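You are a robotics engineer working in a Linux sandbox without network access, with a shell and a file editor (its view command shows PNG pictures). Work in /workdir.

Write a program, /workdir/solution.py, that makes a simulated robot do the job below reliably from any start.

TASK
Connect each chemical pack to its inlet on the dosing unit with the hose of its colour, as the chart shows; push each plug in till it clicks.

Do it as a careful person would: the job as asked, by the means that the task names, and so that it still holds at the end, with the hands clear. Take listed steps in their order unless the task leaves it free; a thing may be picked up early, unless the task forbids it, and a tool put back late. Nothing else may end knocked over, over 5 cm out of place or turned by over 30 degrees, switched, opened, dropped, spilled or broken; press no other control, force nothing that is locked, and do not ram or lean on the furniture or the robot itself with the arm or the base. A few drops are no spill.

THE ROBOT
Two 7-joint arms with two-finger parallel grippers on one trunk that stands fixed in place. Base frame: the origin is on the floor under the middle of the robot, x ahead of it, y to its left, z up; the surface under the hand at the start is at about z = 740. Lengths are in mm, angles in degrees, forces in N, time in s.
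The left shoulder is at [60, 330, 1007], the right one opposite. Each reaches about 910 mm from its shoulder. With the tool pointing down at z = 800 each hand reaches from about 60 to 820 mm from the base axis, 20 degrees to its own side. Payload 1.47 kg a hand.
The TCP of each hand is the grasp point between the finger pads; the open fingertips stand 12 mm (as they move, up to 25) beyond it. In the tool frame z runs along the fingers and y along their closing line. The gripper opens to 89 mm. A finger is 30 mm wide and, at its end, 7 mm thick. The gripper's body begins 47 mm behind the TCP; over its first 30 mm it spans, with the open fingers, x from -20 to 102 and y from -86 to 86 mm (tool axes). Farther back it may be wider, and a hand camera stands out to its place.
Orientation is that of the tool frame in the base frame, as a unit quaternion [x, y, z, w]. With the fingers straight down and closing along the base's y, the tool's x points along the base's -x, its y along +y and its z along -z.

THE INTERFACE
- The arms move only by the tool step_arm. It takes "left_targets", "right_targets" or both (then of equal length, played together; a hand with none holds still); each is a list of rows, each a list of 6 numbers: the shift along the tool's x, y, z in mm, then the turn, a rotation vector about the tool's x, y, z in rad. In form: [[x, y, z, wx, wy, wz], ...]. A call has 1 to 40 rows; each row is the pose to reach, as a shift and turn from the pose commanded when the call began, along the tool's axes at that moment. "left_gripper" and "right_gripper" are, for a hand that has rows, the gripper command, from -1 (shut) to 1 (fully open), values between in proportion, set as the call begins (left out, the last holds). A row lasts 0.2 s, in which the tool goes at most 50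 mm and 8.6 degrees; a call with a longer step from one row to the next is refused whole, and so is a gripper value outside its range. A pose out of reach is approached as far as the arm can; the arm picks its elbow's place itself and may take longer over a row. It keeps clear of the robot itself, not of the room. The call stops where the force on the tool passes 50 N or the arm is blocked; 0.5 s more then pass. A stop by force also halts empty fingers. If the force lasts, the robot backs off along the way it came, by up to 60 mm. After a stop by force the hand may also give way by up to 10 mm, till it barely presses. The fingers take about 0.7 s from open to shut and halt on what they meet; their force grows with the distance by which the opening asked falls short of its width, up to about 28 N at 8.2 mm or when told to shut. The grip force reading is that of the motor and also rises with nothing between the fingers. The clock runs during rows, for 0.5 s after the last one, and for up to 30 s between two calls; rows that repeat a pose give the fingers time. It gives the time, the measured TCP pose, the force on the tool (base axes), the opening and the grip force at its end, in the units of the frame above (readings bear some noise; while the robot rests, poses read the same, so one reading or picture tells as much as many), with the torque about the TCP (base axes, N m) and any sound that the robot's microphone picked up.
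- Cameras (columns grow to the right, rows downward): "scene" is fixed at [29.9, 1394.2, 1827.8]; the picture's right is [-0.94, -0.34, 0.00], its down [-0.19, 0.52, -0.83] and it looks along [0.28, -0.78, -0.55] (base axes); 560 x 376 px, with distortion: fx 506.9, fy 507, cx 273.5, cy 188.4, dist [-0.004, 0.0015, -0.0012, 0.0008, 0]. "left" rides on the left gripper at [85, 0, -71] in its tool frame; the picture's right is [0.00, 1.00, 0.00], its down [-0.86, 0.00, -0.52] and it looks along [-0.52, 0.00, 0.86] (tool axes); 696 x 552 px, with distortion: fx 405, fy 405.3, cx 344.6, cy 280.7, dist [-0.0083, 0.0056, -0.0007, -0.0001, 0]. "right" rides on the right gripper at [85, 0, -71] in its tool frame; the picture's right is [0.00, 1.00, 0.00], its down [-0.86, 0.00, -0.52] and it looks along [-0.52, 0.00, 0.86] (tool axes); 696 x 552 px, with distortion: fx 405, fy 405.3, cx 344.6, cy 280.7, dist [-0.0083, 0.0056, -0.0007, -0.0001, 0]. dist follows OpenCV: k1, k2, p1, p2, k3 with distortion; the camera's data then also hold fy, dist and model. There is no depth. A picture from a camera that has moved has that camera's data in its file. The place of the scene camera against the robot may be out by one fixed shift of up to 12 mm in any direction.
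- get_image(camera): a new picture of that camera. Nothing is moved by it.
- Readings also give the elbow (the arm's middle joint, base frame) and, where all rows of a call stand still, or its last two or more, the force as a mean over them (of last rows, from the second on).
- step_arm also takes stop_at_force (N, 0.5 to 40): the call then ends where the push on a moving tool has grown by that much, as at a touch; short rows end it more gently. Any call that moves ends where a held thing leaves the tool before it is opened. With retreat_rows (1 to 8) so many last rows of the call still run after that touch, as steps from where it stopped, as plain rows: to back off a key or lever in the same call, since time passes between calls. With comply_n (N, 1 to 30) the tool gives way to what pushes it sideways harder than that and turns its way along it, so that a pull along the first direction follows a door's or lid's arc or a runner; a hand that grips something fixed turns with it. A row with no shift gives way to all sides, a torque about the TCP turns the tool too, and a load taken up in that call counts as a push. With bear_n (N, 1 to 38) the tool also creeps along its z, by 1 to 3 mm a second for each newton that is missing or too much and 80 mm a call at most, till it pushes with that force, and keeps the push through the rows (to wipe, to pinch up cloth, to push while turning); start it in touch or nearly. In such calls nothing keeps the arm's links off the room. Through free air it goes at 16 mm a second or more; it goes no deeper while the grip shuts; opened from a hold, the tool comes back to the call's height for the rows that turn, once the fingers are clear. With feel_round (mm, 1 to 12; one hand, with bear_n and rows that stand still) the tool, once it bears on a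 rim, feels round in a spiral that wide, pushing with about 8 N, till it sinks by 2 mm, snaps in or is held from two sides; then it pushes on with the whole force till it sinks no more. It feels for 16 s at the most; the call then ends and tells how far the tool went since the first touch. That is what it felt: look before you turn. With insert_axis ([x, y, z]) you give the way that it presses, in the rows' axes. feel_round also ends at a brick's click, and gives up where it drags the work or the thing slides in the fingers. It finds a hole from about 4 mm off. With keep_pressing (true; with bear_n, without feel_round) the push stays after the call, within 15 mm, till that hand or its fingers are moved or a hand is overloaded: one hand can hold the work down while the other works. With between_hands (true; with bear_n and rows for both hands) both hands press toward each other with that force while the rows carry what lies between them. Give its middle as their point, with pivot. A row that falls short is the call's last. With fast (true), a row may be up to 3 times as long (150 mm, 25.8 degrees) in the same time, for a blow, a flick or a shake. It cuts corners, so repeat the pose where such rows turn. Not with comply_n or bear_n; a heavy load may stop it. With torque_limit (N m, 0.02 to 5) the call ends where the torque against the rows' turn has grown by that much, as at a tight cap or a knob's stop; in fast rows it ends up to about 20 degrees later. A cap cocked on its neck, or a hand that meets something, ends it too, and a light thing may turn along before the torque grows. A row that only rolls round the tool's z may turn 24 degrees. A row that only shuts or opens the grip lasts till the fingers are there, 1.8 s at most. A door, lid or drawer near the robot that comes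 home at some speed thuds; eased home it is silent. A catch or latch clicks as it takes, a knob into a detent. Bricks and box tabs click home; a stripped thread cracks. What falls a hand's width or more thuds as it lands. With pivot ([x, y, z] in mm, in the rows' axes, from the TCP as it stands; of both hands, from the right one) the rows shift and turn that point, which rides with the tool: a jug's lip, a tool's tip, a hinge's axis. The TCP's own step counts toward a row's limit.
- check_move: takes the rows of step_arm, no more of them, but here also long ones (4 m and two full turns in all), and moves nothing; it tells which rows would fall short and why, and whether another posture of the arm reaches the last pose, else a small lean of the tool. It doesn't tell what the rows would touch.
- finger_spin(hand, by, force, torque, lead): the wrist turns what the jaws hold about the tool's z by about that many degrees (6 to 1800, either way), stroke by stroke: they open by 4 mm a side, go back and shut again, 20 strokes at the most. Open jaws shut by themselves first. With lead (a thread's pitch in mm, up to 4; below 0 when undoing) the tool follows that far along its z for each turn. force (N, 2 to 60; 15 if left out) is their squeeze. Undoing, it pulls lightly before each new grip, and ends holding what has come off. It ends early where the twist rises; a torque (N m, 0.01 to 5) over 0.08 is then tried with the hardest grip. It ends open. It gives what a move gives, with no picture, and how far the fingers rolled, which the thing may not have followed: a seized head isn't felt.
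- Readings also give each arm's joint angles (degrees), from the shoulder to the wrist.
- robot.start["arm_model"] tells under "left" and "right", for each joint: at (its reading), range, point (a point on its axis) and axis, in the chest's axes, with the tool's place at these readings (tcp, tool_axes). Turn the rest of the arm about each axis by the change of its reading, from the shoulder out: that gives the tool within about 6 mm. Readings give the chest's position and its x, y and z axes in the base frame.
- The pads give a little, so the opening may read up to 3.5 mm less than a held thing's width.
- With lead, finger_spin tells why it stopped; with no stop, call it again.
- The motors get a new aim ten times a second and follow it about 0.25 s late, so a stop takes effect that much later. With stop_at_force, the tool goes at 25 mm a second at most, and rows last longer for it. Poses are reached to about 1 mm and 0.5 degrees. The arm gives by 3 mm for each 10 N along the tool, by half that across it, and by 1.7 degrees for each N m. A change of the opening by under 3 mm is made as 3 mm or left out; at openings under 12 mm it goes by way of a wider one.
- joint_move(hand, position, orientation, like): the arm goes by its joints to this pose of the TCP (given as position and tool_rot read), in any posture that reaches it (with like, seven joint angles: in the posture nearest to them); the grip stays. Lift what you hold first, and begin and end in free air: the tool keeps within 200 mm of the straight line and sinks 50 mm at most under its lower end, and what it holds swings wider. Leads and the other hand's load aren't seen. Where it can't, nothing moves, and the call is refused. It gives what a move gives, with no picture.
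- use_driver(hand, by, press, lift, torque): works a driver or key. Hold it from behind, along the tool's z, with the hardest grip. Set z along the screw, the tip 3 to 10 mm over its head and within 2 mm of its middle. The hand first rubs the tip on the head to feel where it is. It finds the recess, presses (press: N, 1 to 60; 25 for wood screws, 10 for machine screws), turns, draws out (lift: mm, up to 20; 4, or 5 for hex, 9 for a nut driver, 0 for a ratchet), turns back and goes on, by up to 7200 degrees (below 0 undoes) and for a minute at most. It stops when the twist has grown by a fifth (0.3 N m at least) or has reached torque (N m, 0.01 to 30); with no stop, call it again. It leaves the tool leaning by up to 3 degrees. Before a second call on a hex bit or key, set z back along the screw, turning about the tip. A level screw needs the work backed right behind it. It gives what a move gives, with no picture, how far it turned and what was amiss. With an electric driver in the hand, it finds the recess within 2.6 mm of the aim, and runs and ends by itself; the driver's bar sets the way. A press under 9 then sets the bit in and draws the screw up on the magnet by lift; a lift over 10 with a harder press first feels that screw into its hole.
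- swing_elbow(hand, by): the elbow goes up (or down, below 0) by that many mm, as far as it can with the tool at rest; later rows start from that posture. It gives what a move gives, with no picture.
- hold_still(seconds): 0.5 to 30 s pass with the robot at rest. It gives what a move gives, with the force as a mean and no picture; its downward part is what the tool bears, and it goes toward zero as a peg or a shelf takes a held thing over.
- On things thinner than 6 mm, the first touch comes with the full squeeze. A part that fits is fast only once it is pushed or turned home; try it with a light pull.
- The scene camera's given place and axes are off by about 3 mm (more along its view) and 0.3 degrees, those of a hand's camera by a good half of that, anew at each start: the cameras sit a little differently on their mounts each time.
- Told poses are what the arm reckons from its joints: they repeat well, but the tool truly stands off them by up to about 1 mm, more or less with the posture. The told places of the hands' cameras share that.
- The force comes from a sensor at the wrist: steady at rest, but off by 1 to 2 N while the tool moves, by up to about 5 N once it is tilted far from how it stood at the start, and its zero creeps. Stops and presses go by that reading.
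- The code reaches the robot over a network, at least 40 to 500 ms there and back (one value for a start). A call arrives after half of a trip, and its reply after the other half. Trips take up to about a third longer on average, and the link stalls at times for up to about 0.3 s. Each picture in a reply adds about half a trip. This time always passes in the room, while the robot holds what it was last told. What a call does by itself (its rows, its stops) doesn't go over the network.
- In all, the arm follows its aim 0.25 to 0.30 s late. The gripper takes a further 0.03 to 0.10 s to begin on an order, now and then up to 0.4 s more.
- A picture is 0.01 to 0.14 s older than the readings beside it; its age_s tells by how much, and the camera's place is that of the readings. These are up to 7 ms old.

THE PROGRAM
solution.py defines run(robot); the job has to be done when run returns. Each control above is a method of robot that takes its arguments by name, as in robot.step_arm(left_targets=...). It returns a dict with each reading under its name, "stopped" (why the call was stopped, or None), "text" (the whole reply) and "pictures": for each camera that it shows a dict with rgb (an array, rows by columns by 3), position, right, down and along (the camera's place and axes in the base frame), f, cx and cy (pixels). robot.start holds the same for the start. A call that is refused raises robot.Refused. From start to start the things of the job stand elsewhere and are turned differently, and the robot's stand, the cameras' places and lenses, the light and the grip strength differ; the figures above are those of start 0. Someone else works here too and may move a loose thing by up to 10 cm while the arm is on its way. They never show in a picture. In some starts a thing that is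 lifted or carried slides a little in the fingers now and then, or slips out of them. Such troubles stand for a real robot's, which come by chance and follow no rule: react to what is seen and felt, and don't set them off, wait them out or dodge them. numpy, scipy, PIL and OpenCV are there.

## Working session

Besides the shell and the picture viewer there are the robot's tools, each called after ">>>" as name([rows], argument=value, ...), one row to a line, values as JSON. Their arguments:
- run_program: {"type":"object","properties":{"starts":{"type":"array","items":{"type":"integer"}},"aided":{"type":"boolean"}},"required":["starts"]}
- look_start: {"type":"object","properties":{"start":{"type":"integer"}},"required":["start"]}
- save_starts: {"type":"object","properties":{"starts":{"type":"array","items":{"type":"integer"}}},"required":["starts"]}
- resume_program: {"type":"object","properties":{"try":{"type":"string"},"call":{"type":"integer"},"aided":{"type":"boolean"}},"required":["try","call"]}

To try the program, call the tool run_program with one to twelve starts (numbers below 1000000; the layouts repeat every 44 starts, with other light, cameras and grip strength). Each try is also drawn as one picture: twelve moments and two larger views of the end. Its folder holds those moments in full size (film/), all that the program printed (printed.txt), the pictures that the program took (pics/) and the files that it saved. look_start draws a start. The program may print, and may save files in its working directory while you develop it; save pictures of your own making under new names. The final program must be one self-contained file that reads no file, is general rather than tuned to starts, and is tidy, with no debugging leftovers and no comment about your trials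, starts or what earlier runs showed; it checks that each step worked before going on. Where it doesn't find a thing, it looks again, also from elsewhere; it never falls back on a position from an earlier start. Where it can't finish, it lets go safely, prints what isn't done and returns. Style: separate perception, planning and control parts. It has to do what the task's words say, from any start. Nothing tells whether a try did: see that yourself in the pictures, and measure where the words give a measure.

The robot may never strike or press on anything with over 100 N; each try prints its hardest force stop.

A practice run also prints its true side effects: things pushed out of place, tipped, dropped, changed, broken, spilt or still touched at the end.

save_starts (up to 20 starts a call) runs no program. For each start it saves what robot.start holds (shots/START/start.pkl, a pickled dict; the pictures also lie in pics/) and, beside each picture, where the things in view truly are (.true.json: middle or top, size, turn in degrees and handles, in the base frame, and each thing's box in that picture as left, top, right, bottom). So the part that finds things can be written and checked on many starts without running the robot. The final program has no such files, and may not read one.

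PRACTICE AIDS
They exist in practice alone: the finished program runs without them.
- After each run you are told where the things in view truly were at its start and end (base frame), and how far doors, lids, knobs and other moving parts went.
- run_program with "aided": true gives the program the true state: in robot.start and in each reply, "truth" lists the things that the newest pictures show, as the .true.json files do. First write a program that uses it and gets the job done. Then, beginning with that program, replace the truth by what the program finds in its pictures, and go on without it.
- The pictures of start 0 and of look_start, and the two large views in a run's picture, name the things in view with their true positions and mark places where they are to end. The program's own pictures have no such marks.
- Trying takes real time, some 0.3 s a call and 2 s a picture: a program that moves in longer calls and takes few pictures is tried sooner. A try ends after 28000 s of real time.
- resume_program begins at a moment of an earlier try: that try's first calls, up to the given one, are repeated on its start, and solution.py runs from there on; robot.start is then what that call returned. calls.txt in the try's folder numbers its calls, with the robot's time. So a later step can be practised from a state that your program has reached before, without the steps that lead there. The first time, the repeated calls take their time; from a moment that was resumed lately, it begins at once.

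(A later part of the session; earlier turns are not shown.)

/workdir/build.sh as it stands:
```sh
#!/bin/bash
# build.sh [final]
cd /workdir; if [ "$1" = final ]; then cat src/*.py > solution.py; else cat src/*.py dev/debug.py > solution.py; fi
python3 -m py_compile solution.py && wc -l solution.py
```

>>> run_program(starts=[58,59,60,62,63,66,68,69,71,89,116,109])

```text
start 58: the program ran to its end; ended at 549 s after 322 calls; force stops 0; side effects: none; picture: runs/023_start58/film.png
truly, at the start (base frame, mm): red hose middle [344.0, -9.0, 745.0]; red hose plug middle [373.0, 281.0, 749.0], turned -100.0 degrees; red hose plug middle [338.0, -302.0, 749.0], turned 134.0 degrees; blue hose middle [285.0, -82.0, 744.0]; blue hose plug middle [283.0, 211.0, 749.0], turned 171.0 degrees; blue hose plug middle [288.0, -375.0, 749.0], turned 16.0 degrees; green hose middle [444.0, 91.0, 744.0]; green hose plug middle [424.0, 383.0, 749.0], turned 174.0 degrees; green hose plug middle [466.0, -201.0, 749.0], turned 16.0 degrees; yellow hose middle [348.0, 63.0, 744.0]; yellow hose plug middle [335.0, 355.0, 749.0], turned 159.0 degrees; yellow hose plug middle [363.0, -230.0, 749.0], turned 78.0 degrees; sanitiser pack middle [585.0, -195.0, 825.0], turned -90.0 degrees; rinse aid pack middle [585.0, -305.0, 825.0], turned -90.0 degrees; detergent pack middle [585.0, 215.0, 825.0], turned -90.0 degrees
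truly, at the end (base frame, mm): red hose middle [357.0, 103.0, 763.0]; red hose plug middle [500.0, 215.0, 790.0], turned 93.0 degrees; red hose plug middle [499.0, -20.0, 790.0], turned 98.0 degrees; blue hose middle [357.0, -190.0, 764.0]; blue hose plug middle [499.0, -80.0, 790.0], turned -165.0 degrees; blue hose plug middle [500.0, -305.0, 790.0], turned -114.0 degrees; green hose middle [365.0, -45.0, 763.0]; green hose plug middle [499.0, 100.0, 790.0], turned -56.0 degrees; green hose plug middle [500.0, -195.0, 790.0], turned 144.0 degrees; yellow hose middle [361.0, 177.0, 768.0]; yellow hose plug middle [500.0, 325.0, 790.0], turned 115.0 degrees; yellow hose plug middle [499.0, 40.0, 790.0], turned 80.0 degrees; sanitiser pack middle [586.0, -195.0, 825.0], turned -90.0 degrees; detergent pack middle [586.0, 215.0, 825.0], turned -90.0 degrees; rinse aid pack middle [586.0, -305.0, 825.0], turned -90.0 degrees; descaler pack middle [586.0, 325.0, 825.0], turned -90.0 degrees
All four hoses are connected; all eight plugs clicked.
calls 322 real 833 s

start 59: the program ran to its end; ended at 626 s after 341 calls; force stops 0; side effects: none; picture: runs/023_start59/film.png
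truly, at the start (base frame, mm): red hose middle [514.0, -139.0, 744.0]; red hose plug middle [551.0, 152.0, 749.0], turned 93.0 degrees; red hose plug middle [480.0, -431.0, 749.0], turned 91.0 degrees; blue hose middle [388.0, 52.0, 744.0]; blue hose plug middle [390.0, 345.0, 749.0], turned 170.0 degrees; blue hose plug middle [387.0, -241.0, 749.0], turned 16.0 degrees; green hose middle [499.0, -65.0, 747.0]; green hose plug middle [442.0, 222.0, 749.0], turned 16.0 degrees; green hose plug middle [557.0, -352.0, 749.0], turned 119.0 degrees; yellow hose middle [474.0, 2.0, 744.0]; yellow hose plug middle [499.0, 293.0, 749.0], turned 179.0 degrees; yellow hose plug middle [447.0, -289.0, 749.0], turned 13.0 degrees
truly, at the end (base frame, mm): red hose middle [457.0, 105.0, 762.0]; red hose plug middle [600.0, 215.0, 790.0], turned -8.0 degrees; red hose plug middle [599.0, -20.0, 790.0], turned 129.0 degrees; blue hose middle [457.0, -190.0, 764.0]; blue hose plug middle [599.0, -80.0, 790.0], turned -93.0 degrees; blue hose plug middle [600.0, -305.0, 790.0], turned 66.0 degrees; green hose middle [465.0, -50.0, 765.0]; green hose plug middle [599.0, 100.0, 790.0], turned -141.0 degrees; green hose plug middle [600.0, -195.0, 790.0], turned -37.0 degrees; yellow hose middle [462.0, 177.0, 767.0]; yellow hose plug middle [599.0, 40.0, 790.0], turned -13.0 degrees; detergent pack middle [686.0, 215.0, 825.0], turned -90.0 degrees; sanitiser pack middle [686.0, -195.0, 825.0], turned -90.0 degrees; rinse aid pack middle [686.0, -305.0, 825.0], turned -90.0 degrees; descaler pack middle [686.0, 325.0, 825.0], turned -90.0 degrees
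All four hoses are connected; all eight plugs clicked.
calls 341 real 848 s

start 60: the program ran to its end; ended at 651 s after 350 calls; force stops 0; side effects: none; picture: runs/023_start60/film.png
truly, at the start (base frame, mm): red hose middle [351.0, -100.0, 744.0]; red hose plug middle [300.0, 188.0, 749.0], turned 105.0 degrees; red hose plug middle [402.0, -389.0, 749.0], turned 31.0 degrees; blue hose middle [267.0, -45.0, 744.0]; blue hose plug middle [256.0, 248.0, 749.0], turned 173.0 degrees; blue hose plug middle [279.0, -338.0, 749.0], turned 18.0 degrees; green hose middle [409.0, 108.0, 744.0]; green hose plug middle [393.0, 400.0, 749.0], turned 150.0 degrees; green hose plug middle [423.0, -185.0, 749.0], turned 39.0 degrees; yellow hose middle [442.0, -64.0, 744.0]; yellow hose plug middle [445.0, 229.0, 749.0], turned 132.0 degrees; yellow hose plug middle [440.0, -357.0, 749.0], turned 69.0 degrees; detergent pack middle [585.0, 215.0, 825.0], turned -90.0 degrees; sanitiser pack middle [585.0, -195.0, 825.0], turned -90.0 degrees; descaler pack middle [585.0, 325.0, 825.0], turned -90.0 degrees
truly, at the end (base frame, mm): red hose middle [357.0, 107.0, 764.0]; red hose plug middle [500.0, 215.0, 790.0], turned -73.0 degrees; red hose plug middle [499.0, -20.0, 790.0], turned 124.0 degrees; blue hose middle [357.0, -189.0, 764.0]; blue hose plug middle [499.0, -80.0, 790.0], turned -138.0 degrees; blue hose plug middle [500.0, -305.0, 790.0], turned -15.0 degrees; green hose middle [365.0, -47.0, 762.0]; green hose plug middle [499.0, 100.0, 790.0], turned -61.0 degrees; green hose plug middle [500.0, -195.0, 790.0], turned -166.0 degrees; yellow hose middle [363.0, 177.0, 765.0]; yellow hose plug middle [500.0, 325.0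, 790.0], turned 63.0 degrees; yellow hose plug middle [499.0, 40.0, 790.0], turned -75.0 degrees; sanitiser pack middle [586.0, -195.0, 825.0], turned -90.0 degrees; detergent pack middle [586.0, 215.0, 825.0], turned -90.0 degrees; rinse aid pack middle [586.0, -305.0, 825.0], turned -90.0 degrees; descaler pack middle [586.0, 325.0, 825.0], turned -90.0 degrees
All four hoses are connected; all eight plugs clicked.
calls 350 real 897 s

start 62: the program ran to its end; ended at 514 s after 297 calls; force stops 0; side effects: none; picture: runs/023_start62/film.png
truly, at the start (base frame, mm): red hose middle [391.0, -178.0, 745.0]; red hose plug middle [354.0, 113.0, 749.0], turned -170.0 degrees; red hose plug middle [423.0, -469.0, 749.0], turned 5.0 degrees; blue hose middle [377.0, 79.0, 745.0]; blue hose plug middle [436.0, 366.0, 749.0], turned 38.0 degrees; blue hose plug middle [301.0, -203.0, 749.0], turned 150.0 degrees; green hose middle [488.0, -21.0, 745.0]; green hose plug middle [433.0, 264.0, 749.0], turned -68.0 degrees; green hose plug middle [484.0, -311.0, 749.0], turned 2.0 degrees; yellow hose middle [481.0, 109.0, 744.0]; yellow hose plug middle [541.0, 394.0, 749.0], turned 175.0 degrees; yellow hose plug middle [418.0, -176.0, 749.0], turned 141.0 degrees; detergent pack middle [635.0, 165.0, 825.0], turned -90.0 degrees; sanitiser pack middle [635.0, -245.0, 825.0], turned -90.0 degrees; descaler pack middle [635.0, 275.0, 825.0], turned -90.0 degrees; rinse aid pack middle [635.0, -355.0, 825.0], turned -90.0 degrees
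truly, at the end (base frame, mm): red hose middle [409.0, 50.0, 766.0]; red hose plug middle [550.0, 165.0, 790.0], turned 90.0 degrees; red hose plug middle [549.0, -70.0, 790.0], turned 89.0 degrees; blue hose middle [407.0, -241.0, 764.0]; blue hose plug middle [549.0, -130.0, 790.0], turned -160.0 degrees; blue hose plug middle [550.0, -355.0, 790.0], turned 155.0 degrees; green hose middle [415.0, -95.0, 765.0]; green hose plug middle [549.0, 50.0, 790.0], turned 160.0 degrees; green hose plug middle [550.0, -244.0, 790.0], turned 136.0 degrees; yellow hose middle [412.0, 132.0, 764.0]; yellow hose plug middle [549.0, -10.0, 790.0], turned -109.0 degrees; sanitiser pack middle [636.0, -245.0, 825.0], turned -90.0 degrees; detergent pack middle [636.0, 165.0, 825.0], turned -90.0 degrees; rinse aid pack middle [636.0, -355.0, 825.0], turned -90.0 degrees; descaler pack middle [636.0, 275.0, 825.0], turned -90.0 degrees
All four hoses are connected; all eight plugs clicked.
calls 297 real 824 s

start 63: the program ran to its end; ended at 590 s after 334 calls; force stops 0; side effects: none; picture: runs/023_start63/film.png
truly, at the start (base frame, mm): red hose middle [336.0, -54.0, 744.0]; red hose plug middle [309.0, 238.0, 749.0], turned 100.0 degrees; red hose plug middle [363.0, -345.0, 749.0], turned 27.0 degrees; blue hose middle [277.0, 20.0, 744.0]; blue hose plug middle [269.0, 313.0, 749.0], turned 172.0 degrees; blue hose plug middle [287.0, -273.0, 749.0], turned 18.0 degrees; green hose middle [400.0, -47.0, 744.0]; green hose plug middle [402.0, 246.0, 749.0], turned 170.0 degrees; green hose plug middle [400.0, -340.0, 749.0], turned 12.0 degrees; yellow hose middle [454.0, 112.0, 744.0]; yellow hose plug middle [459.0, 405.0, 749.0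], turned 169.0 degrees; yellow hose plug middle [449.0, -181.0, 749.0], turned 27.0 degrees; detergent pack middle [585.0, 215.0, 825.0], turned -90.0 degrees; descaler pack middle [585.0, 325.0, 825.0], turned -90.0 degrees; sanitiser pack middle [585.0, -195.0, 825.0], turned -90.0 degrees
truly, at the end (base frame, mm): red hose middle [357.0, 102.0, 763.0]; red hose plug middle [500.0, 215.0, 790.0], turned 122.0 degrees; red hose plug middle [499.0, -20.0, 790.0], turned -122.0 degrees; blue hose middle [357.0, -192.0, 763.0]; blue hose plug middle [499.0, -80.0, 790.0], turned -27.0 degrees; blue hose plug middle [500.0, -305.0, 790.0], turned 119.0 degrees; green hose middle [364.0, -48.0, 765.0]; green hose plug middle [499.0, 100.0, 790.0], turned -40.0 degrees; green hose plug middle [500.0, -195.0, 790.0], turned 168.0 degrees; yellow hose middle [361.0, 177.0, 767.0]; yellow hose plug middle [500.0, 324.0, 790.0], turned 23.0 degrees; yellow hose plug middle [499.0, 40.0, 790.0], turned -75.0 degrees; detergent pack middle [586.0, 215.0, 825.0], turned -90.0 degrees; sanitiser pack middle [586.0, -195.0, 825.0], turned -90.0 degrees; descaler pack middle [586.0, 325.0, 825.0], turned -90.0 degrees; rinse aid pack middle [586.0, -305.0, 825.0], turned -90.0 degrees
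All four hoses are connected; all eight plugs clicked.
calls 334 real 847 s

start 66: the program ran to its end; ended at 542 s after 314 calls; force stops 0; side effects: none; picture: runs/023_start66/film.png
truly, at the start (base frame, mm): red hose middle [413.0, -126.0, 744.0]; red hose plug middle [380.0, 165.0, 749.0], turned -80.0 degrees; red hose plug middle [443.0, -418.0, 749.0], turned 102.0 degrees; blue hose middle [383.0, 112.0, 744.0]; blue hose plug middle [423.0, 403.0, 749.0], turned 99.0 degrees; blue hose plug middle [345.0, -178.0, 749.0], turned 72.0 degrees; green hose middle [496.0, 53.0, 744.0]; green hose plug middle [504.0, 346.0, 749.0], turned 169.0 degrees; green hose plug middle [489.0, -240.0, 749.0], turned 10.0 degrees; yellow hose middle [455.0, -3.0, 744.0]; yellow hose plug middle [463.0, 290.0, 749.0], turned 168.0 degrees; yellow hose plug middle [447.0, -296.0, 749.0], turned 24.0 degrees; sanitiser pack middle [635.0, -195.0, 825.0], turned -90.0 degrees; detergent pack middle [635.0, 215.0, 825.0], turned -90.0 degrees
truly, at the end (base frame, mm): red hose middle [407.0, 103.0, 763.0]; red hose plug middle [550.0, 215.0, 790.0], turned 92.0 degrees; red hose plug middle [549.0, -20.0, 790.0], turned -94.0 degrees; blue hose middle [407.0, -187.0, 764.0]; blue hose plug middle [549.0, -80.0, 790.0], turned 170.0 degrees; blue hose plug middle [550.0, -305.0, 790.0], turned -148.0 degrees; green hose middle [415.0, -46.0, 763.0]; green hose plug middle [549.0, 100.0, 790.0], turned -12.0 degrees; green hose plug middle [550.0, -195.0, 790.0], turned -133.0 degrees; yellow hose middle [411.0, 179.0, 768.0]; yellow hose plug middle [550.0, 325.0, 790.0], turned 117.0 degrees; yellow hose plug middle [549.0, 40.0,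 790.0], turned -42.0 degrees; sanitiser pack middle [636.0, -195.0, 825.0], turned -90.0 degrees; detergent pack middle [636.0, 215.0, 825.0], turned -90.0 degrees; rinse aid pack middle [636.0, -305.0, 825.0], turned -90.0 degrees; descaler pack middle [636.0, 325.0, 825.0], turned -90.0 degrees
All four hoses are connected; all eight plugs clicked.
calls 314 real 822 s

start 68: the program ran to its end; ended at 605 s after 365 calls; force stops 0; side effects: none; picture: runs/023_start68/film.png
truly, at the start (base frame, mm): red hose middle [402.0, -87.0, 744.0]; red hose plug middle [397.0, 206.0, 749.0], turned 89.0 degrees; red hose plug middle [405.0, -380.0, 749.0], turned 6.0 degrees; blue hose middle [358.0, 1.0, 744.0]; blue hose plug middle [385.0, 293.0, 749.0], turned 143.0 degrees; blue hose plug middle [331.0, -290.0, 749.0], turned 47.0 degrees; green hose middle [452.0, 31.0, 747.0]; green hose plug middle [482.0, 319.0, 749.0], turned -1.0 degrees; green hose plug middle [354.0, -242.0, 749.0], turned 154.0 degrees; yellow hose middle [450.0, 8.0, 744.0]; yellow hose plug middle [429.0, 300.0, 749.0], turned 135.0 degrees; yellow hose plug middle [451.0, -285.0, 749.0], turned 39.0 degrees; sanitiser pack middle [635.0, -245.0, 825.0], turned -90.0 degrees; detergent pack middle [635.0, 165.0, 825.0], turned -90.0 degrees; rinse aid pack middle [635.0, -355.0, 825.0], turned -90.0 degrees
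truly, at the end (base frame, mm): red hose middle [407.0, 56.0, 764.0]; red hose plug middle [550.0, 165.0, 790.0], turned -44.0 degrees; red hose plug middle [549.0, -70.0, 790.0], turned 133.0 degrees; blue hose middle [407.0, -241.0, 764.0]; blue hose plug middle [549.0, -130.0, 790.0], turned -84.0 degrees; blue hose plug middle [550.0, -355.0, 790.0], turned 79.0 degrees; green hose middle [412.0, -95.0, 764.0]; green hose plug middle [549.0, 50.0, 790.0], turned -90.0 degrees; green hose plug middle [550.0, -245.0, 790.0], turned -90.0 degrees; yellow hose middle [412.0, 128.0, 767.0]; yellow hose plug middle [550.0, 275.0, 790.0], turned 22.0 degrees; yellow hose plug middle [549.0, -10.0, 790.0], turned -87.0 degrees; sanitiser pack middle [636.0, -245.0, 825.0], turned -90.0 degrees; detergent pack middle [636.0, 165.0, 825.0], turned -90.0 degrees; descaler pack middle [636.0, 275.0, 825.0], turned -90.0 degrees; rinse aid pack middle [636.0, -355.0, 825.0], turned -90.0 degrees
All four hoses are connected; all eight plugs clicked.
calls 365 real 884 s

start 69: the program ran to its end; ended at 665 s after 361 calls; force stops 0; side effects: none; picture: runs/023_start69/film.png
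truly, at the start (base frame, mm): red hose middle [310.0, -60.0, 744.0]; red hose plug middle [294.0, 232.0, 749.0], turned 98.0 degrees; red hose plug middle [326.0, -353.0, 749.0], turned 25.0 degrees; blue hose middle [284.0, 60.0, 744.0]; blue hose plug middle [280.0, 353.0, 749.0], turned 172.0 degrees; blue hose plug middle [289.0, -233.0, 749.0], turned 16.0 degrees; green hose middle [450.0, 32.0, 744.0]; green hose plug middle [418.0, 323.0, 749.0], turned 177.0 degrees; green hose plug middle [483.0, -259.0, 749.0], turned 18.0 degrees; yellow hose middle [397.0, 124.0, 744.0]; yellow hose plug middle [408.0, 416.0, 749.0], turned 168.0 degrees; yellow hose plug middle [386.0, -169.0, 749.0], turned 26.0 degrees; detergent pack middle [585.0, 215.0, 825.0], turned -90.0 degrees; descaler pack middle [585.0, 325.0, 825.0], turned -90.0 degrees; sanitiser pack middle [585.0, -195.0, 825.0], turned -90.0 degrees
truly, at the end (base frame, mm): red hose middle [357.0, 104.0, 762.0]; red hose plug middle [500.0, 215.0, 790.0], turned -97.0 degrees; red hose plug middle [499.0, -20.0, 790.0], turned -119.0 degrees; blue hose middle [357.0, -190.0, 764.0]; blue hose plug middle [499.0, -80.0, 790.0], turned 176.0 degrees; blue hose plug middle [499.0, -305.0, 790.0], turned -124.0 degrees; green hose middle [365.0, -45.0, 763.0]; green hose plug middle [499.0, 100.0, 790.0], turned -76.0 degrees; green hose plug middle [500.0, -195.0, 790.0], turned -155.0 degrees; yellow hose middle [362.0, 180.0, 767.0]; yellow hose plug middle [499.0, 40.0, 790.0], turned -98.0 degrees; detergent pack middle [586.0, 215.0, 825.0], turned -90.0 degrees; sanitiser pack middle [586.0, -195.0, 825.0], turned -90.0 degrees; descaler pack middle [586.0, 325.0, 825.0], turned -90.0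 degrees; rinse aid pack middle [586.0, -305.0, 825.0], turned -90.0 degrees
Trying anew: a move through the air was stopped
All four hoses are connected; all eight plugs clicked.
calls 361 real 959 s

start 71: the program ran to its end; ended at 740 s after 382 calls; force stops 0; side effects: none; picture: runs/023_start71/film.png
truly, at the start (base frame, mm): red hose middle [382.0, -107.0, 744.0]; red hose plug middle [346.0, 183.0, 749.0], turned 102.0 degrees; red hose plug middle [419.0, -398.0, 749.0], turned 29.0 degrees; blue hose middle [291.0, -69.0, 744.0]; blue hose plug middle [282.0, 224.0, 749.0], turned 172.0 degrees; blue hose plug middle [301.0, -361.0, 749.0], turned 18.0 degrees; green hose middle [428.0, -12.0, 744.0]; green hose plug middle [439.0, 281.0, 749.0], turned 169.0 degrees; green hose plug middle [419.0, -305.0, 749.0], turned 9.0 degrees; yellow hose middle [472.0, 112.0, 744.0]; yellow hose plug middle [483.0, 405.0, 749.0], turned 168.0 degrees; yellow hose plug middle [461.0, -181.0, 749.0], turned 26.0 degrees; sanitiser pack middle [585.0, -195.0, 825.0], turned -90.0 degrees; detergent pack middle [585.0, 215.0, 825.0], turned -90.0 degrees; rinse aid pack middle [585.0, -305.0, 825.0], turned -90.0 degrees
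truly, at the end (base frame, mm): red hose middle [357.0, 104.0, 762.0]; red hose plug middle [500.0, 215.0, 790.0], turned -32.0 degrees; red hose plug middle [499.0, -20.0, 790.0], turned -124.0 degrees; blue hose middle [357.0, -188.0, 763.0]; blue hose plug middle [499.0, -80.0, 790.0], turned -43.0 degrees; blue hose plug middle [500.0, -305.0, 790.0], turned -97.0 degrees; green hose middle [365.0, -53.0, 763.0]; green hose plug middle [499.0, 100.0, 790.0], turned 0.0 degrees; green hose plug middle [500.0, -195.0, 790.0], turned -162.0 degrees; yellow hose middle [363.0, 180.0, 767.0]; yellow hose plug middle [500.0, 325.0, 790.0], turned 89.0 degrees; yellow hose plug middle [499.0, 40.0, 790.0], turned 89.0 degrees; detergent pack middle [586.0, 215.0, 825.0], turned -90.0 degrees; sanitiser pack middle [586.0, -195.0, 825.0], turned -90.0 degrees; descaler pack middle [586.0, 325.0, 825.0], turned -90.0 degrees; rinse aid pack middle [586.0, -305.0, 825.0], turned -90.0 degrees
All four hoses are connected; all eight plugs clicked.
calls 382 real 1033 s

start 89: the program ran to its end; ended at 635 s after 358 calls; force stops 0; side effects: none; picture: runs/023_start89/film.png
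truly, at the start (base frame, mm): red hose middle [380.0, -141.0, 744.0]; red hose plug middle [325.0, 146.0, 749.0], turned 62.0 degrees; red hose plug middle [417.0, -429.0, 749.0], turned 23.0 degrees; blue hose middle [393.0, 60.0, 745.0]; blue hose plug middle [432.0, 349.0, 749.0], turned 175.0 degrees; blue hose plug middle [311.0, -219.0, 749.0], turned -25.0 degrees; green hose middle [494.0, 16.0, 745.0]; green hose plug middle [526.0, 304.0, 749.0], turned -14.0 degrees; green hose plug middle [474.0, -276.0, 749.0], turned 159.0 degrees; yellow hose middle [499.0, 91.0, 747.0]; yellow hose plug middle [456.0, 379.0, 749.0], turned -74.0 degrees; yellow hose plug middle [528.0, -200.0, 749.0], turned 0.0 degrees; detergent pack middle [635.0, 165.0, 825.0], turned -90.0 degrees
truly, at the end (base frame, mm): red hose middle [419.0, 8.0, 762.0]; red hose plug middle [550.0, 165.0, 790.0], turned -74.0 degrees; red hose plug middle [549.0, -70.0, 790.0], turned -134.0 degrees; blue hose middle [407.0, -242.0, 765.0]; blue hose plug middle [549.0, -130.0, 790.0], turned 90.0 degrees; blue hose plug middle [550.0, -355.0, 790.0], turned 90.0 degrees; green hose middle [418.0, -72.0, 768.0]; green hose plug middle [549.0, 50.0, 790.0], turned -3.0 degrees; green hose plug middle [550.0, -244.0, 790.0], turned -166.0 degrees; yellow hose middle [413.0, 125.0, 764.0]; yellow hose plug middle [550.0, 275.0, 790.0], turned -169.0 degrees; yellow hose plug middle [549.0, -10.0, 790.0], turned -91.0 degrees; sanitiser pack middle [636.0, -245.0, 825.0], turned -90.0 degrees; detergent pack middle [636.0, 165.0, 825.0], turned -90.0 degrees; rinse aid pack middle [636.0, -355.0, 825.0], turned -90.0 degrees; descaler pack middle [636.0, 275.0, 825.0], turned -90.0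 degrees
All four hoses are connected; all eight plugs clicked.
calls 358 real 963 s

start 116: the program ran to its end; ended at 806 s after 404 calls; force stops 0; side effects: none; picture: runs/023_start116/film.png
truly, at the start (base frame, mm): red hose middle [466.0, -147.0, 744.0]; red hose plug middle [473.0, 144.0, 756.0], turned 101.0 degrees; red hose plug middle [470.0, -440.0, 749.0], turned 13.0 degrees; blue hose middle [287.0, 109.0, 744.0]; blue hose plug middle [276.0, 402.0, 749.0], turned 136.0 degrees; blue hose plug middle [301.0, -183.0, 749.0], turned 18.0 degrees; green hose middle [446.0, -70.0, 746.0]; green hose plug middle [461.0, 216.0, 749.0], turned 10.0 degrees; green hose plug middle [343.0, -340.0, 749.0], turned 150.0 degrees; yellow hose middle [399.0, 153.0, 744.0]; yellow hose plug middle [457.0, 433.0, 749.0], turned 149.0 degrees; yellow hose plug middle [250.0, -92.0, 749.0], turned -135.0 degrees; sanitiser pack middle [585.0, -195.0, 825.0], turned -90.0 degrees; detergent pack middle [585.0, 215.0, 825.0], turned -90.0 degrees; rinse aid pack middle [585.0, -305.0, 825.0], turned -90.0 degrees; descaler pack middle [585.0, 325.0, 825.0], turned -90.0 degrees
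truly, at the end (base frame, mm): red hose middle [359.0, 119.0, 768.0]; red hose plug middle [500.0, 215.0, 790.0], turned -11.0 degrees; red hose plug middle [499.0, -20.0, 790.0], turned -121.0 degrees; blue hose middle [357.0, -188.0, 765.0]; blue hose plug middle [499.0, -80.0, 790.0], turned -99.0 degrees; blue hose plug middle [500.0, -305.0, 790.0], turned -141.0 degrees; green hose middle [367.0, -28.0, 771.0]; green hose plug middle [499.0, 100.0, 790.0], turned 90.0 degrees; green hose plug middle [500.0, -195.0, 790.0], turned 89.0 degrees; yellow hose middle [365.0, 166.0, 764.0]; yellow hose plug middle [500.0, 325.0, 790.0], turned -130.0 degrees; yellow hose plug middle [499.0, 40.0, 790.0], turned -123.0 degrees; sanitiser pack middle [586.0, -195.0, 825.0], turned -90.0 degrees; detergent pack middle [586.0, 215.0, 825.0], turned -90.0 degrees; descaler pack middle [586.0, 325.0, 825.0], turned -90.0 degrees; rinse aid pack middle [586.0, -305.0, 825.0], turned -90.0 degrees
All four hoses are connected; all eight plugs clicked.
calls 404 real 1103 s

start 109: the program ran to its end; ended at 682 s after 388 calls; force stops 0; side effects: none; picture: runs/023_start109/film.png
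truly, at the start (base frame, mm): red hose middle [424.0, -65.0, 745.0]; red hose plug middle [352.0, 219.0, 749.0], turned 34.0 degrees; red hose plug middle [460.0, -353.0, 749.0], turned 13.0 degrees; blue hose middle [267.0, -65.0, 744.0]; blue hose plug middle [273.0, 229.0, 749.0], turned 169.0 degrees; blue hose plug middle [262.0, -357.0, 749.0], turned 15.0 degrees; green hose middle [488.0, -225.0, 744.0]; green hose plug middle [488.0, 67.0, 749.0], turned 137.0 degrees; green hose plug middle [496.0, -518.0, 749.0], turned 74.0 degrees; yellow hose middle [451.0, 43.0, 744.0]; yellow hose plug middle [442.0, 334.0, 749.0], turned -177.0 degrees; yellow hose plug middle [472.0, -246.0, 750.0], turned 4.0 degrees; detergent pack middle [585.0, 115.0, 825.0], turned -90.0 degrees; descaler pack middle [585.0, 225.0, 825.0], turned -90.0 degrees; sanitiser pack middle [585.0, -295.0, 825.0], turned -90.0 degrees; rinse aid pack middle [585.0, -405.0, 825.0], turned -90.0 degrees
truly, at the end (base frame, mm): red hose middle [356.0, 3.0, 763.0]; red hose plug middle [500.0, 115.0, 790.0], turned -52.0 degrees; red hose plug middle [499.0, -120.0, 790.0], turned 169.0 degrees; blue hose middle [357.0, -291.0, 763.0]; blue hose plug middle [499.0, -180.0, 790.0], turned 11.0 degrees; blue hose plug middle [500.0, -405.0, 790.0], turned -140.0 degrees; green hose middle [365.0, -147.0, 769.0]; green hose plug middle [499.0, 0.0, 790.0], turned 90.0 degrees; green hose plug middle [500.0, -295.0, 790.0], turned 90.0 degrees; yellow hose middle [361.0, 79.0, 767.0]; yellow hose plug middle [499.0, -60.0, 790.0], turned -170.0 degrees; detergent pack middle [586.0, 115.0, 825.0], turned -90.0 degrees; sanitiser pack middle [586.0, -295.0, 825.0], turned -90.0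 degrees; descaler pack middle [586.0, 225.0, 825.0], turned -90.0 degrees; rinse aid pack middle [586.0, -405.0, 825.0], turned -90.0 degrees
All four hoses are connected; all eight plugs clicked.
calls 388 real 974 s
```

```bash
cd /workdir && for s in 59 62 69; do echo == $s; grep "standoff" runs/023_start$s/log.txt | tail -8 | tr '\n' ';'; echo; done; ls runs/023_start59/film; python3 - <<'EOF'
import cv2,numpy as np,re
ims=[]
for s in (59,62,69):
    l=[x for x in open(f'/workdir/runs/023_start{s}/log.txt') if 'standoff' in x][-8]
    n=int(l.split()[2]); im=cv2.imread(f'/workdir/runs/023_start{s}/p{n:03d}.png'); cv2.putText(im,str(s),(10,30),0,1,(0,0,255),2); ims.append(cv2.resize(im,None,fx=.65,fy=.65,interpolation=cv2.INTER_AREA))
cv2.imwrite('/workdir/dev/m.png',np.hstack(ims))
EOF
grep -B6 -A12 "TROUBLE" runs/023_start69/log.txt | cut -c1-200 | grep -v "place "
```

```text
== 59
#331 standoff 331 red -1.00;#331 standoff 331 yellow -0.25;#333 standoff 333 yellow -1.50;#333 standoff 333 green -0.25;#337 standoff 337 green 0.00;#337 standoff 337 blue 0.75;#339 standoff 339 red -0.25;#339 standoff 339 blue 0.00;
== 62
#287 standoff 287 red -1.75;#287 standoff 287 yellow 0.50;#289 standoff 289 yellow -1.50;#289 standoff 289 green -0.50;#293 standoff 293 green -1.25;#293 standoff 293 blue -1.00;#295 standoff 295 red -1.75;#295 standoff 295 blue -0.50;
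== 69
#349 standoff 349 red -1.75;#349 standoff 349 yellow -1.25;#353 standoff 353 yellow -0.50;#353 standoff 353 green -0.25;#357 standoff 357 green -1.25;#357 standoff 357 blue -0.75;#359 standoff 359 red -0.25;#359 standoff 359 blue -0.75;
00_0s.png
01_28s.png
02_55s.png
03_90s.png
04_116s.png
05_145s.png
06_204s.png
07_253s.png
08_318s.png
09_418s.png
10_521s.png
11_626s.png
#28    . l 3 P(433.9 115.5 828.2|99.7 -0.1 -6.5) F [0.0 -0.6 0.2] o18.4 J 137 -12 -106 139 -28 35 -28 t37/39  
#29    . l 11 P(440.1 117.2 775.7|99.8 -0.0 -6.9) F [0.1 -0.1 0.0] o18.4 J 152 -23 -124 138 -47 32 -15 t40/41  
#30    . l 6 P(441.2 117.4 767.6|99.8 -0.0 -6.9) F [0.3 0.1 0.1] o18.4 J 153 -24 -126 137 -49 31 -13 t42/42  
#30 < descend 0.00
#31    . l 3 P(441.2 117.5 767.7|99.8 -0.0 -6.9) F [0.1 0.1 0.1] o4.4 J 153 -24 -126 137 -49 31 -13 t43/45  
#32    . l 12 P(434.0 118.3 802.4|85.1 -0.2 -0.0) F [0.1 0.0 0.2] o0.0 J 141 -24 -112 135 -35 41 -40 t57/71 stopped in row 12 (left hand): the held thing left the tool; the commanded pose is now the m
#32 TROUBLE a move through the air was stopped
#32 > make_safe ()
#33    . l 3 P(434.0 117.9 802.7|85.1 -0.2 -0.0) F [0.1 -0.2 0.1] o28.1 J 141 -24 -112 135 -35 41 -40 t59/72  
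#34    . l 5 P(434.0 118.7 862.8|85.1 -0.1 -0.1) F [-0.3 -0.5 -0.1] o28.1 J 124 -17 -93 134 -24 48 -48 t60/73  
#35    . l 5 P(434.0 118.4 1030.1|84.9 -0.2 -0.1) F [0.0 -0.3 0.1] o28.1 J 103 -25 -63 116 -22 77 -47 t62/74  
#36    . l 15 P(380.4 239.1 1070.0|7.8 -14.9 -0.0) F [-0.4 -0.4 0.3] o88.8 J 105 -55 -57 112 -31 108 -116 t66/76  
#36    . r 15 P(381.4 -220.1 1070.0|-7.9 -15.0 -0.3) F [0.4 -0.1 0.3] o88.8 J 59 -20 -37 114 -4 95 -147 t66/76  
#38 < look_over Scene(r:294,230/93 y:386,-167/-92 g:466,-256/-78 b:289,-230/-89 g:447,324/83 r:326,-351/-87 b:279,351/91 y:407,414/88)
#38 tangle 
#38 < next_grasps (Grasp(shift green right P(458.6 -257.7 770.6|-78.3 0.3 18.0) c2.3 b0))
```

View /workdir/dev/m.png

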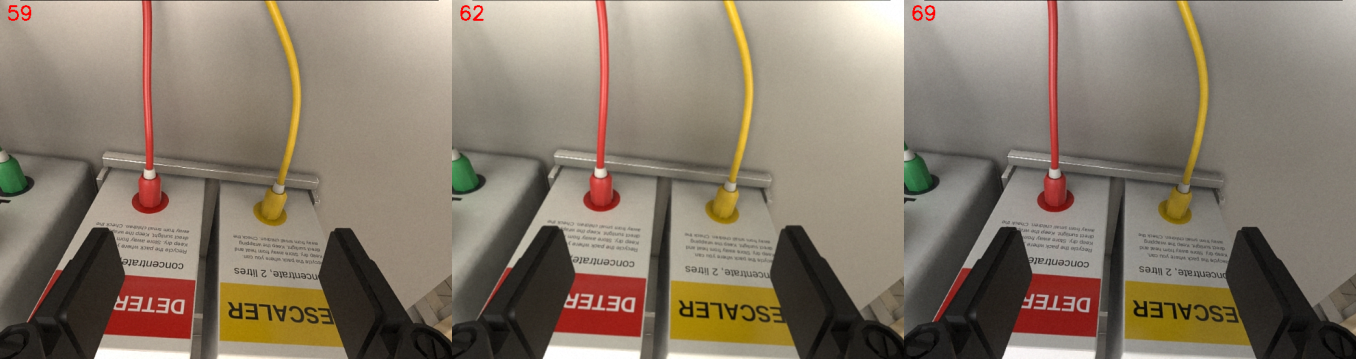

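```bash
cd /workdir && cp -r src dev/src_v9 && cat dev/drop.py
```

```text
# ---- drop test (dev only): one hand opens in the middle of some carries
_rng = None; _carries = [0]
_travel = Arms.travel; _carry = Job.carry; _armed = [None]
def _carry2(self, goals):
    global _rng
    if _rng is None:
        _rng = np.random.default_rng(int(abs(self.station.frame.p.sum()) * 1000) + globals().get("DROP_SEED", 0))
        _STATE["drops"] = set(_rng.choice(4, 2, replace=False).tolist())
    if len(goals) == 2:
        if _carries[0] in _STATE["drops"]:
            _armed[0] = (["left", "right"][_rng.integers(2)], _rng.uniform(0.05, 1.0))
        _carries[0] += 1
    return _carry(self, goals)
Job.carry = _carry2
def _travel2(self, paths, openings=None, **options):
    if not _armed[0]: return _travel(self, paths, openings, **options)
    (hand, share), _armed[0] = _armed[0], None
    k = max(int(share * len(paths[hand])), 1)
    _travel(self, {h: p[:k] for h, p in paths.items()}, openings, **options)
    _log("DROP", hand, share, self.pose(hand)); print("test drop", hand, "%.2f" % share)
    self.grip(hand, 40.0); self.grip(hand, 0.0)
    raise Trouble("a move through the air was stopped")
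Arms.travel = _travel2
```

```bash
cd /workdir && ./build.sh && echo "DROP_SEED = 5" >> solution.py && cat dev/drop.py >> solution.py && python3 -m py_compile solution.py
```

```text
2267 solution.py
```

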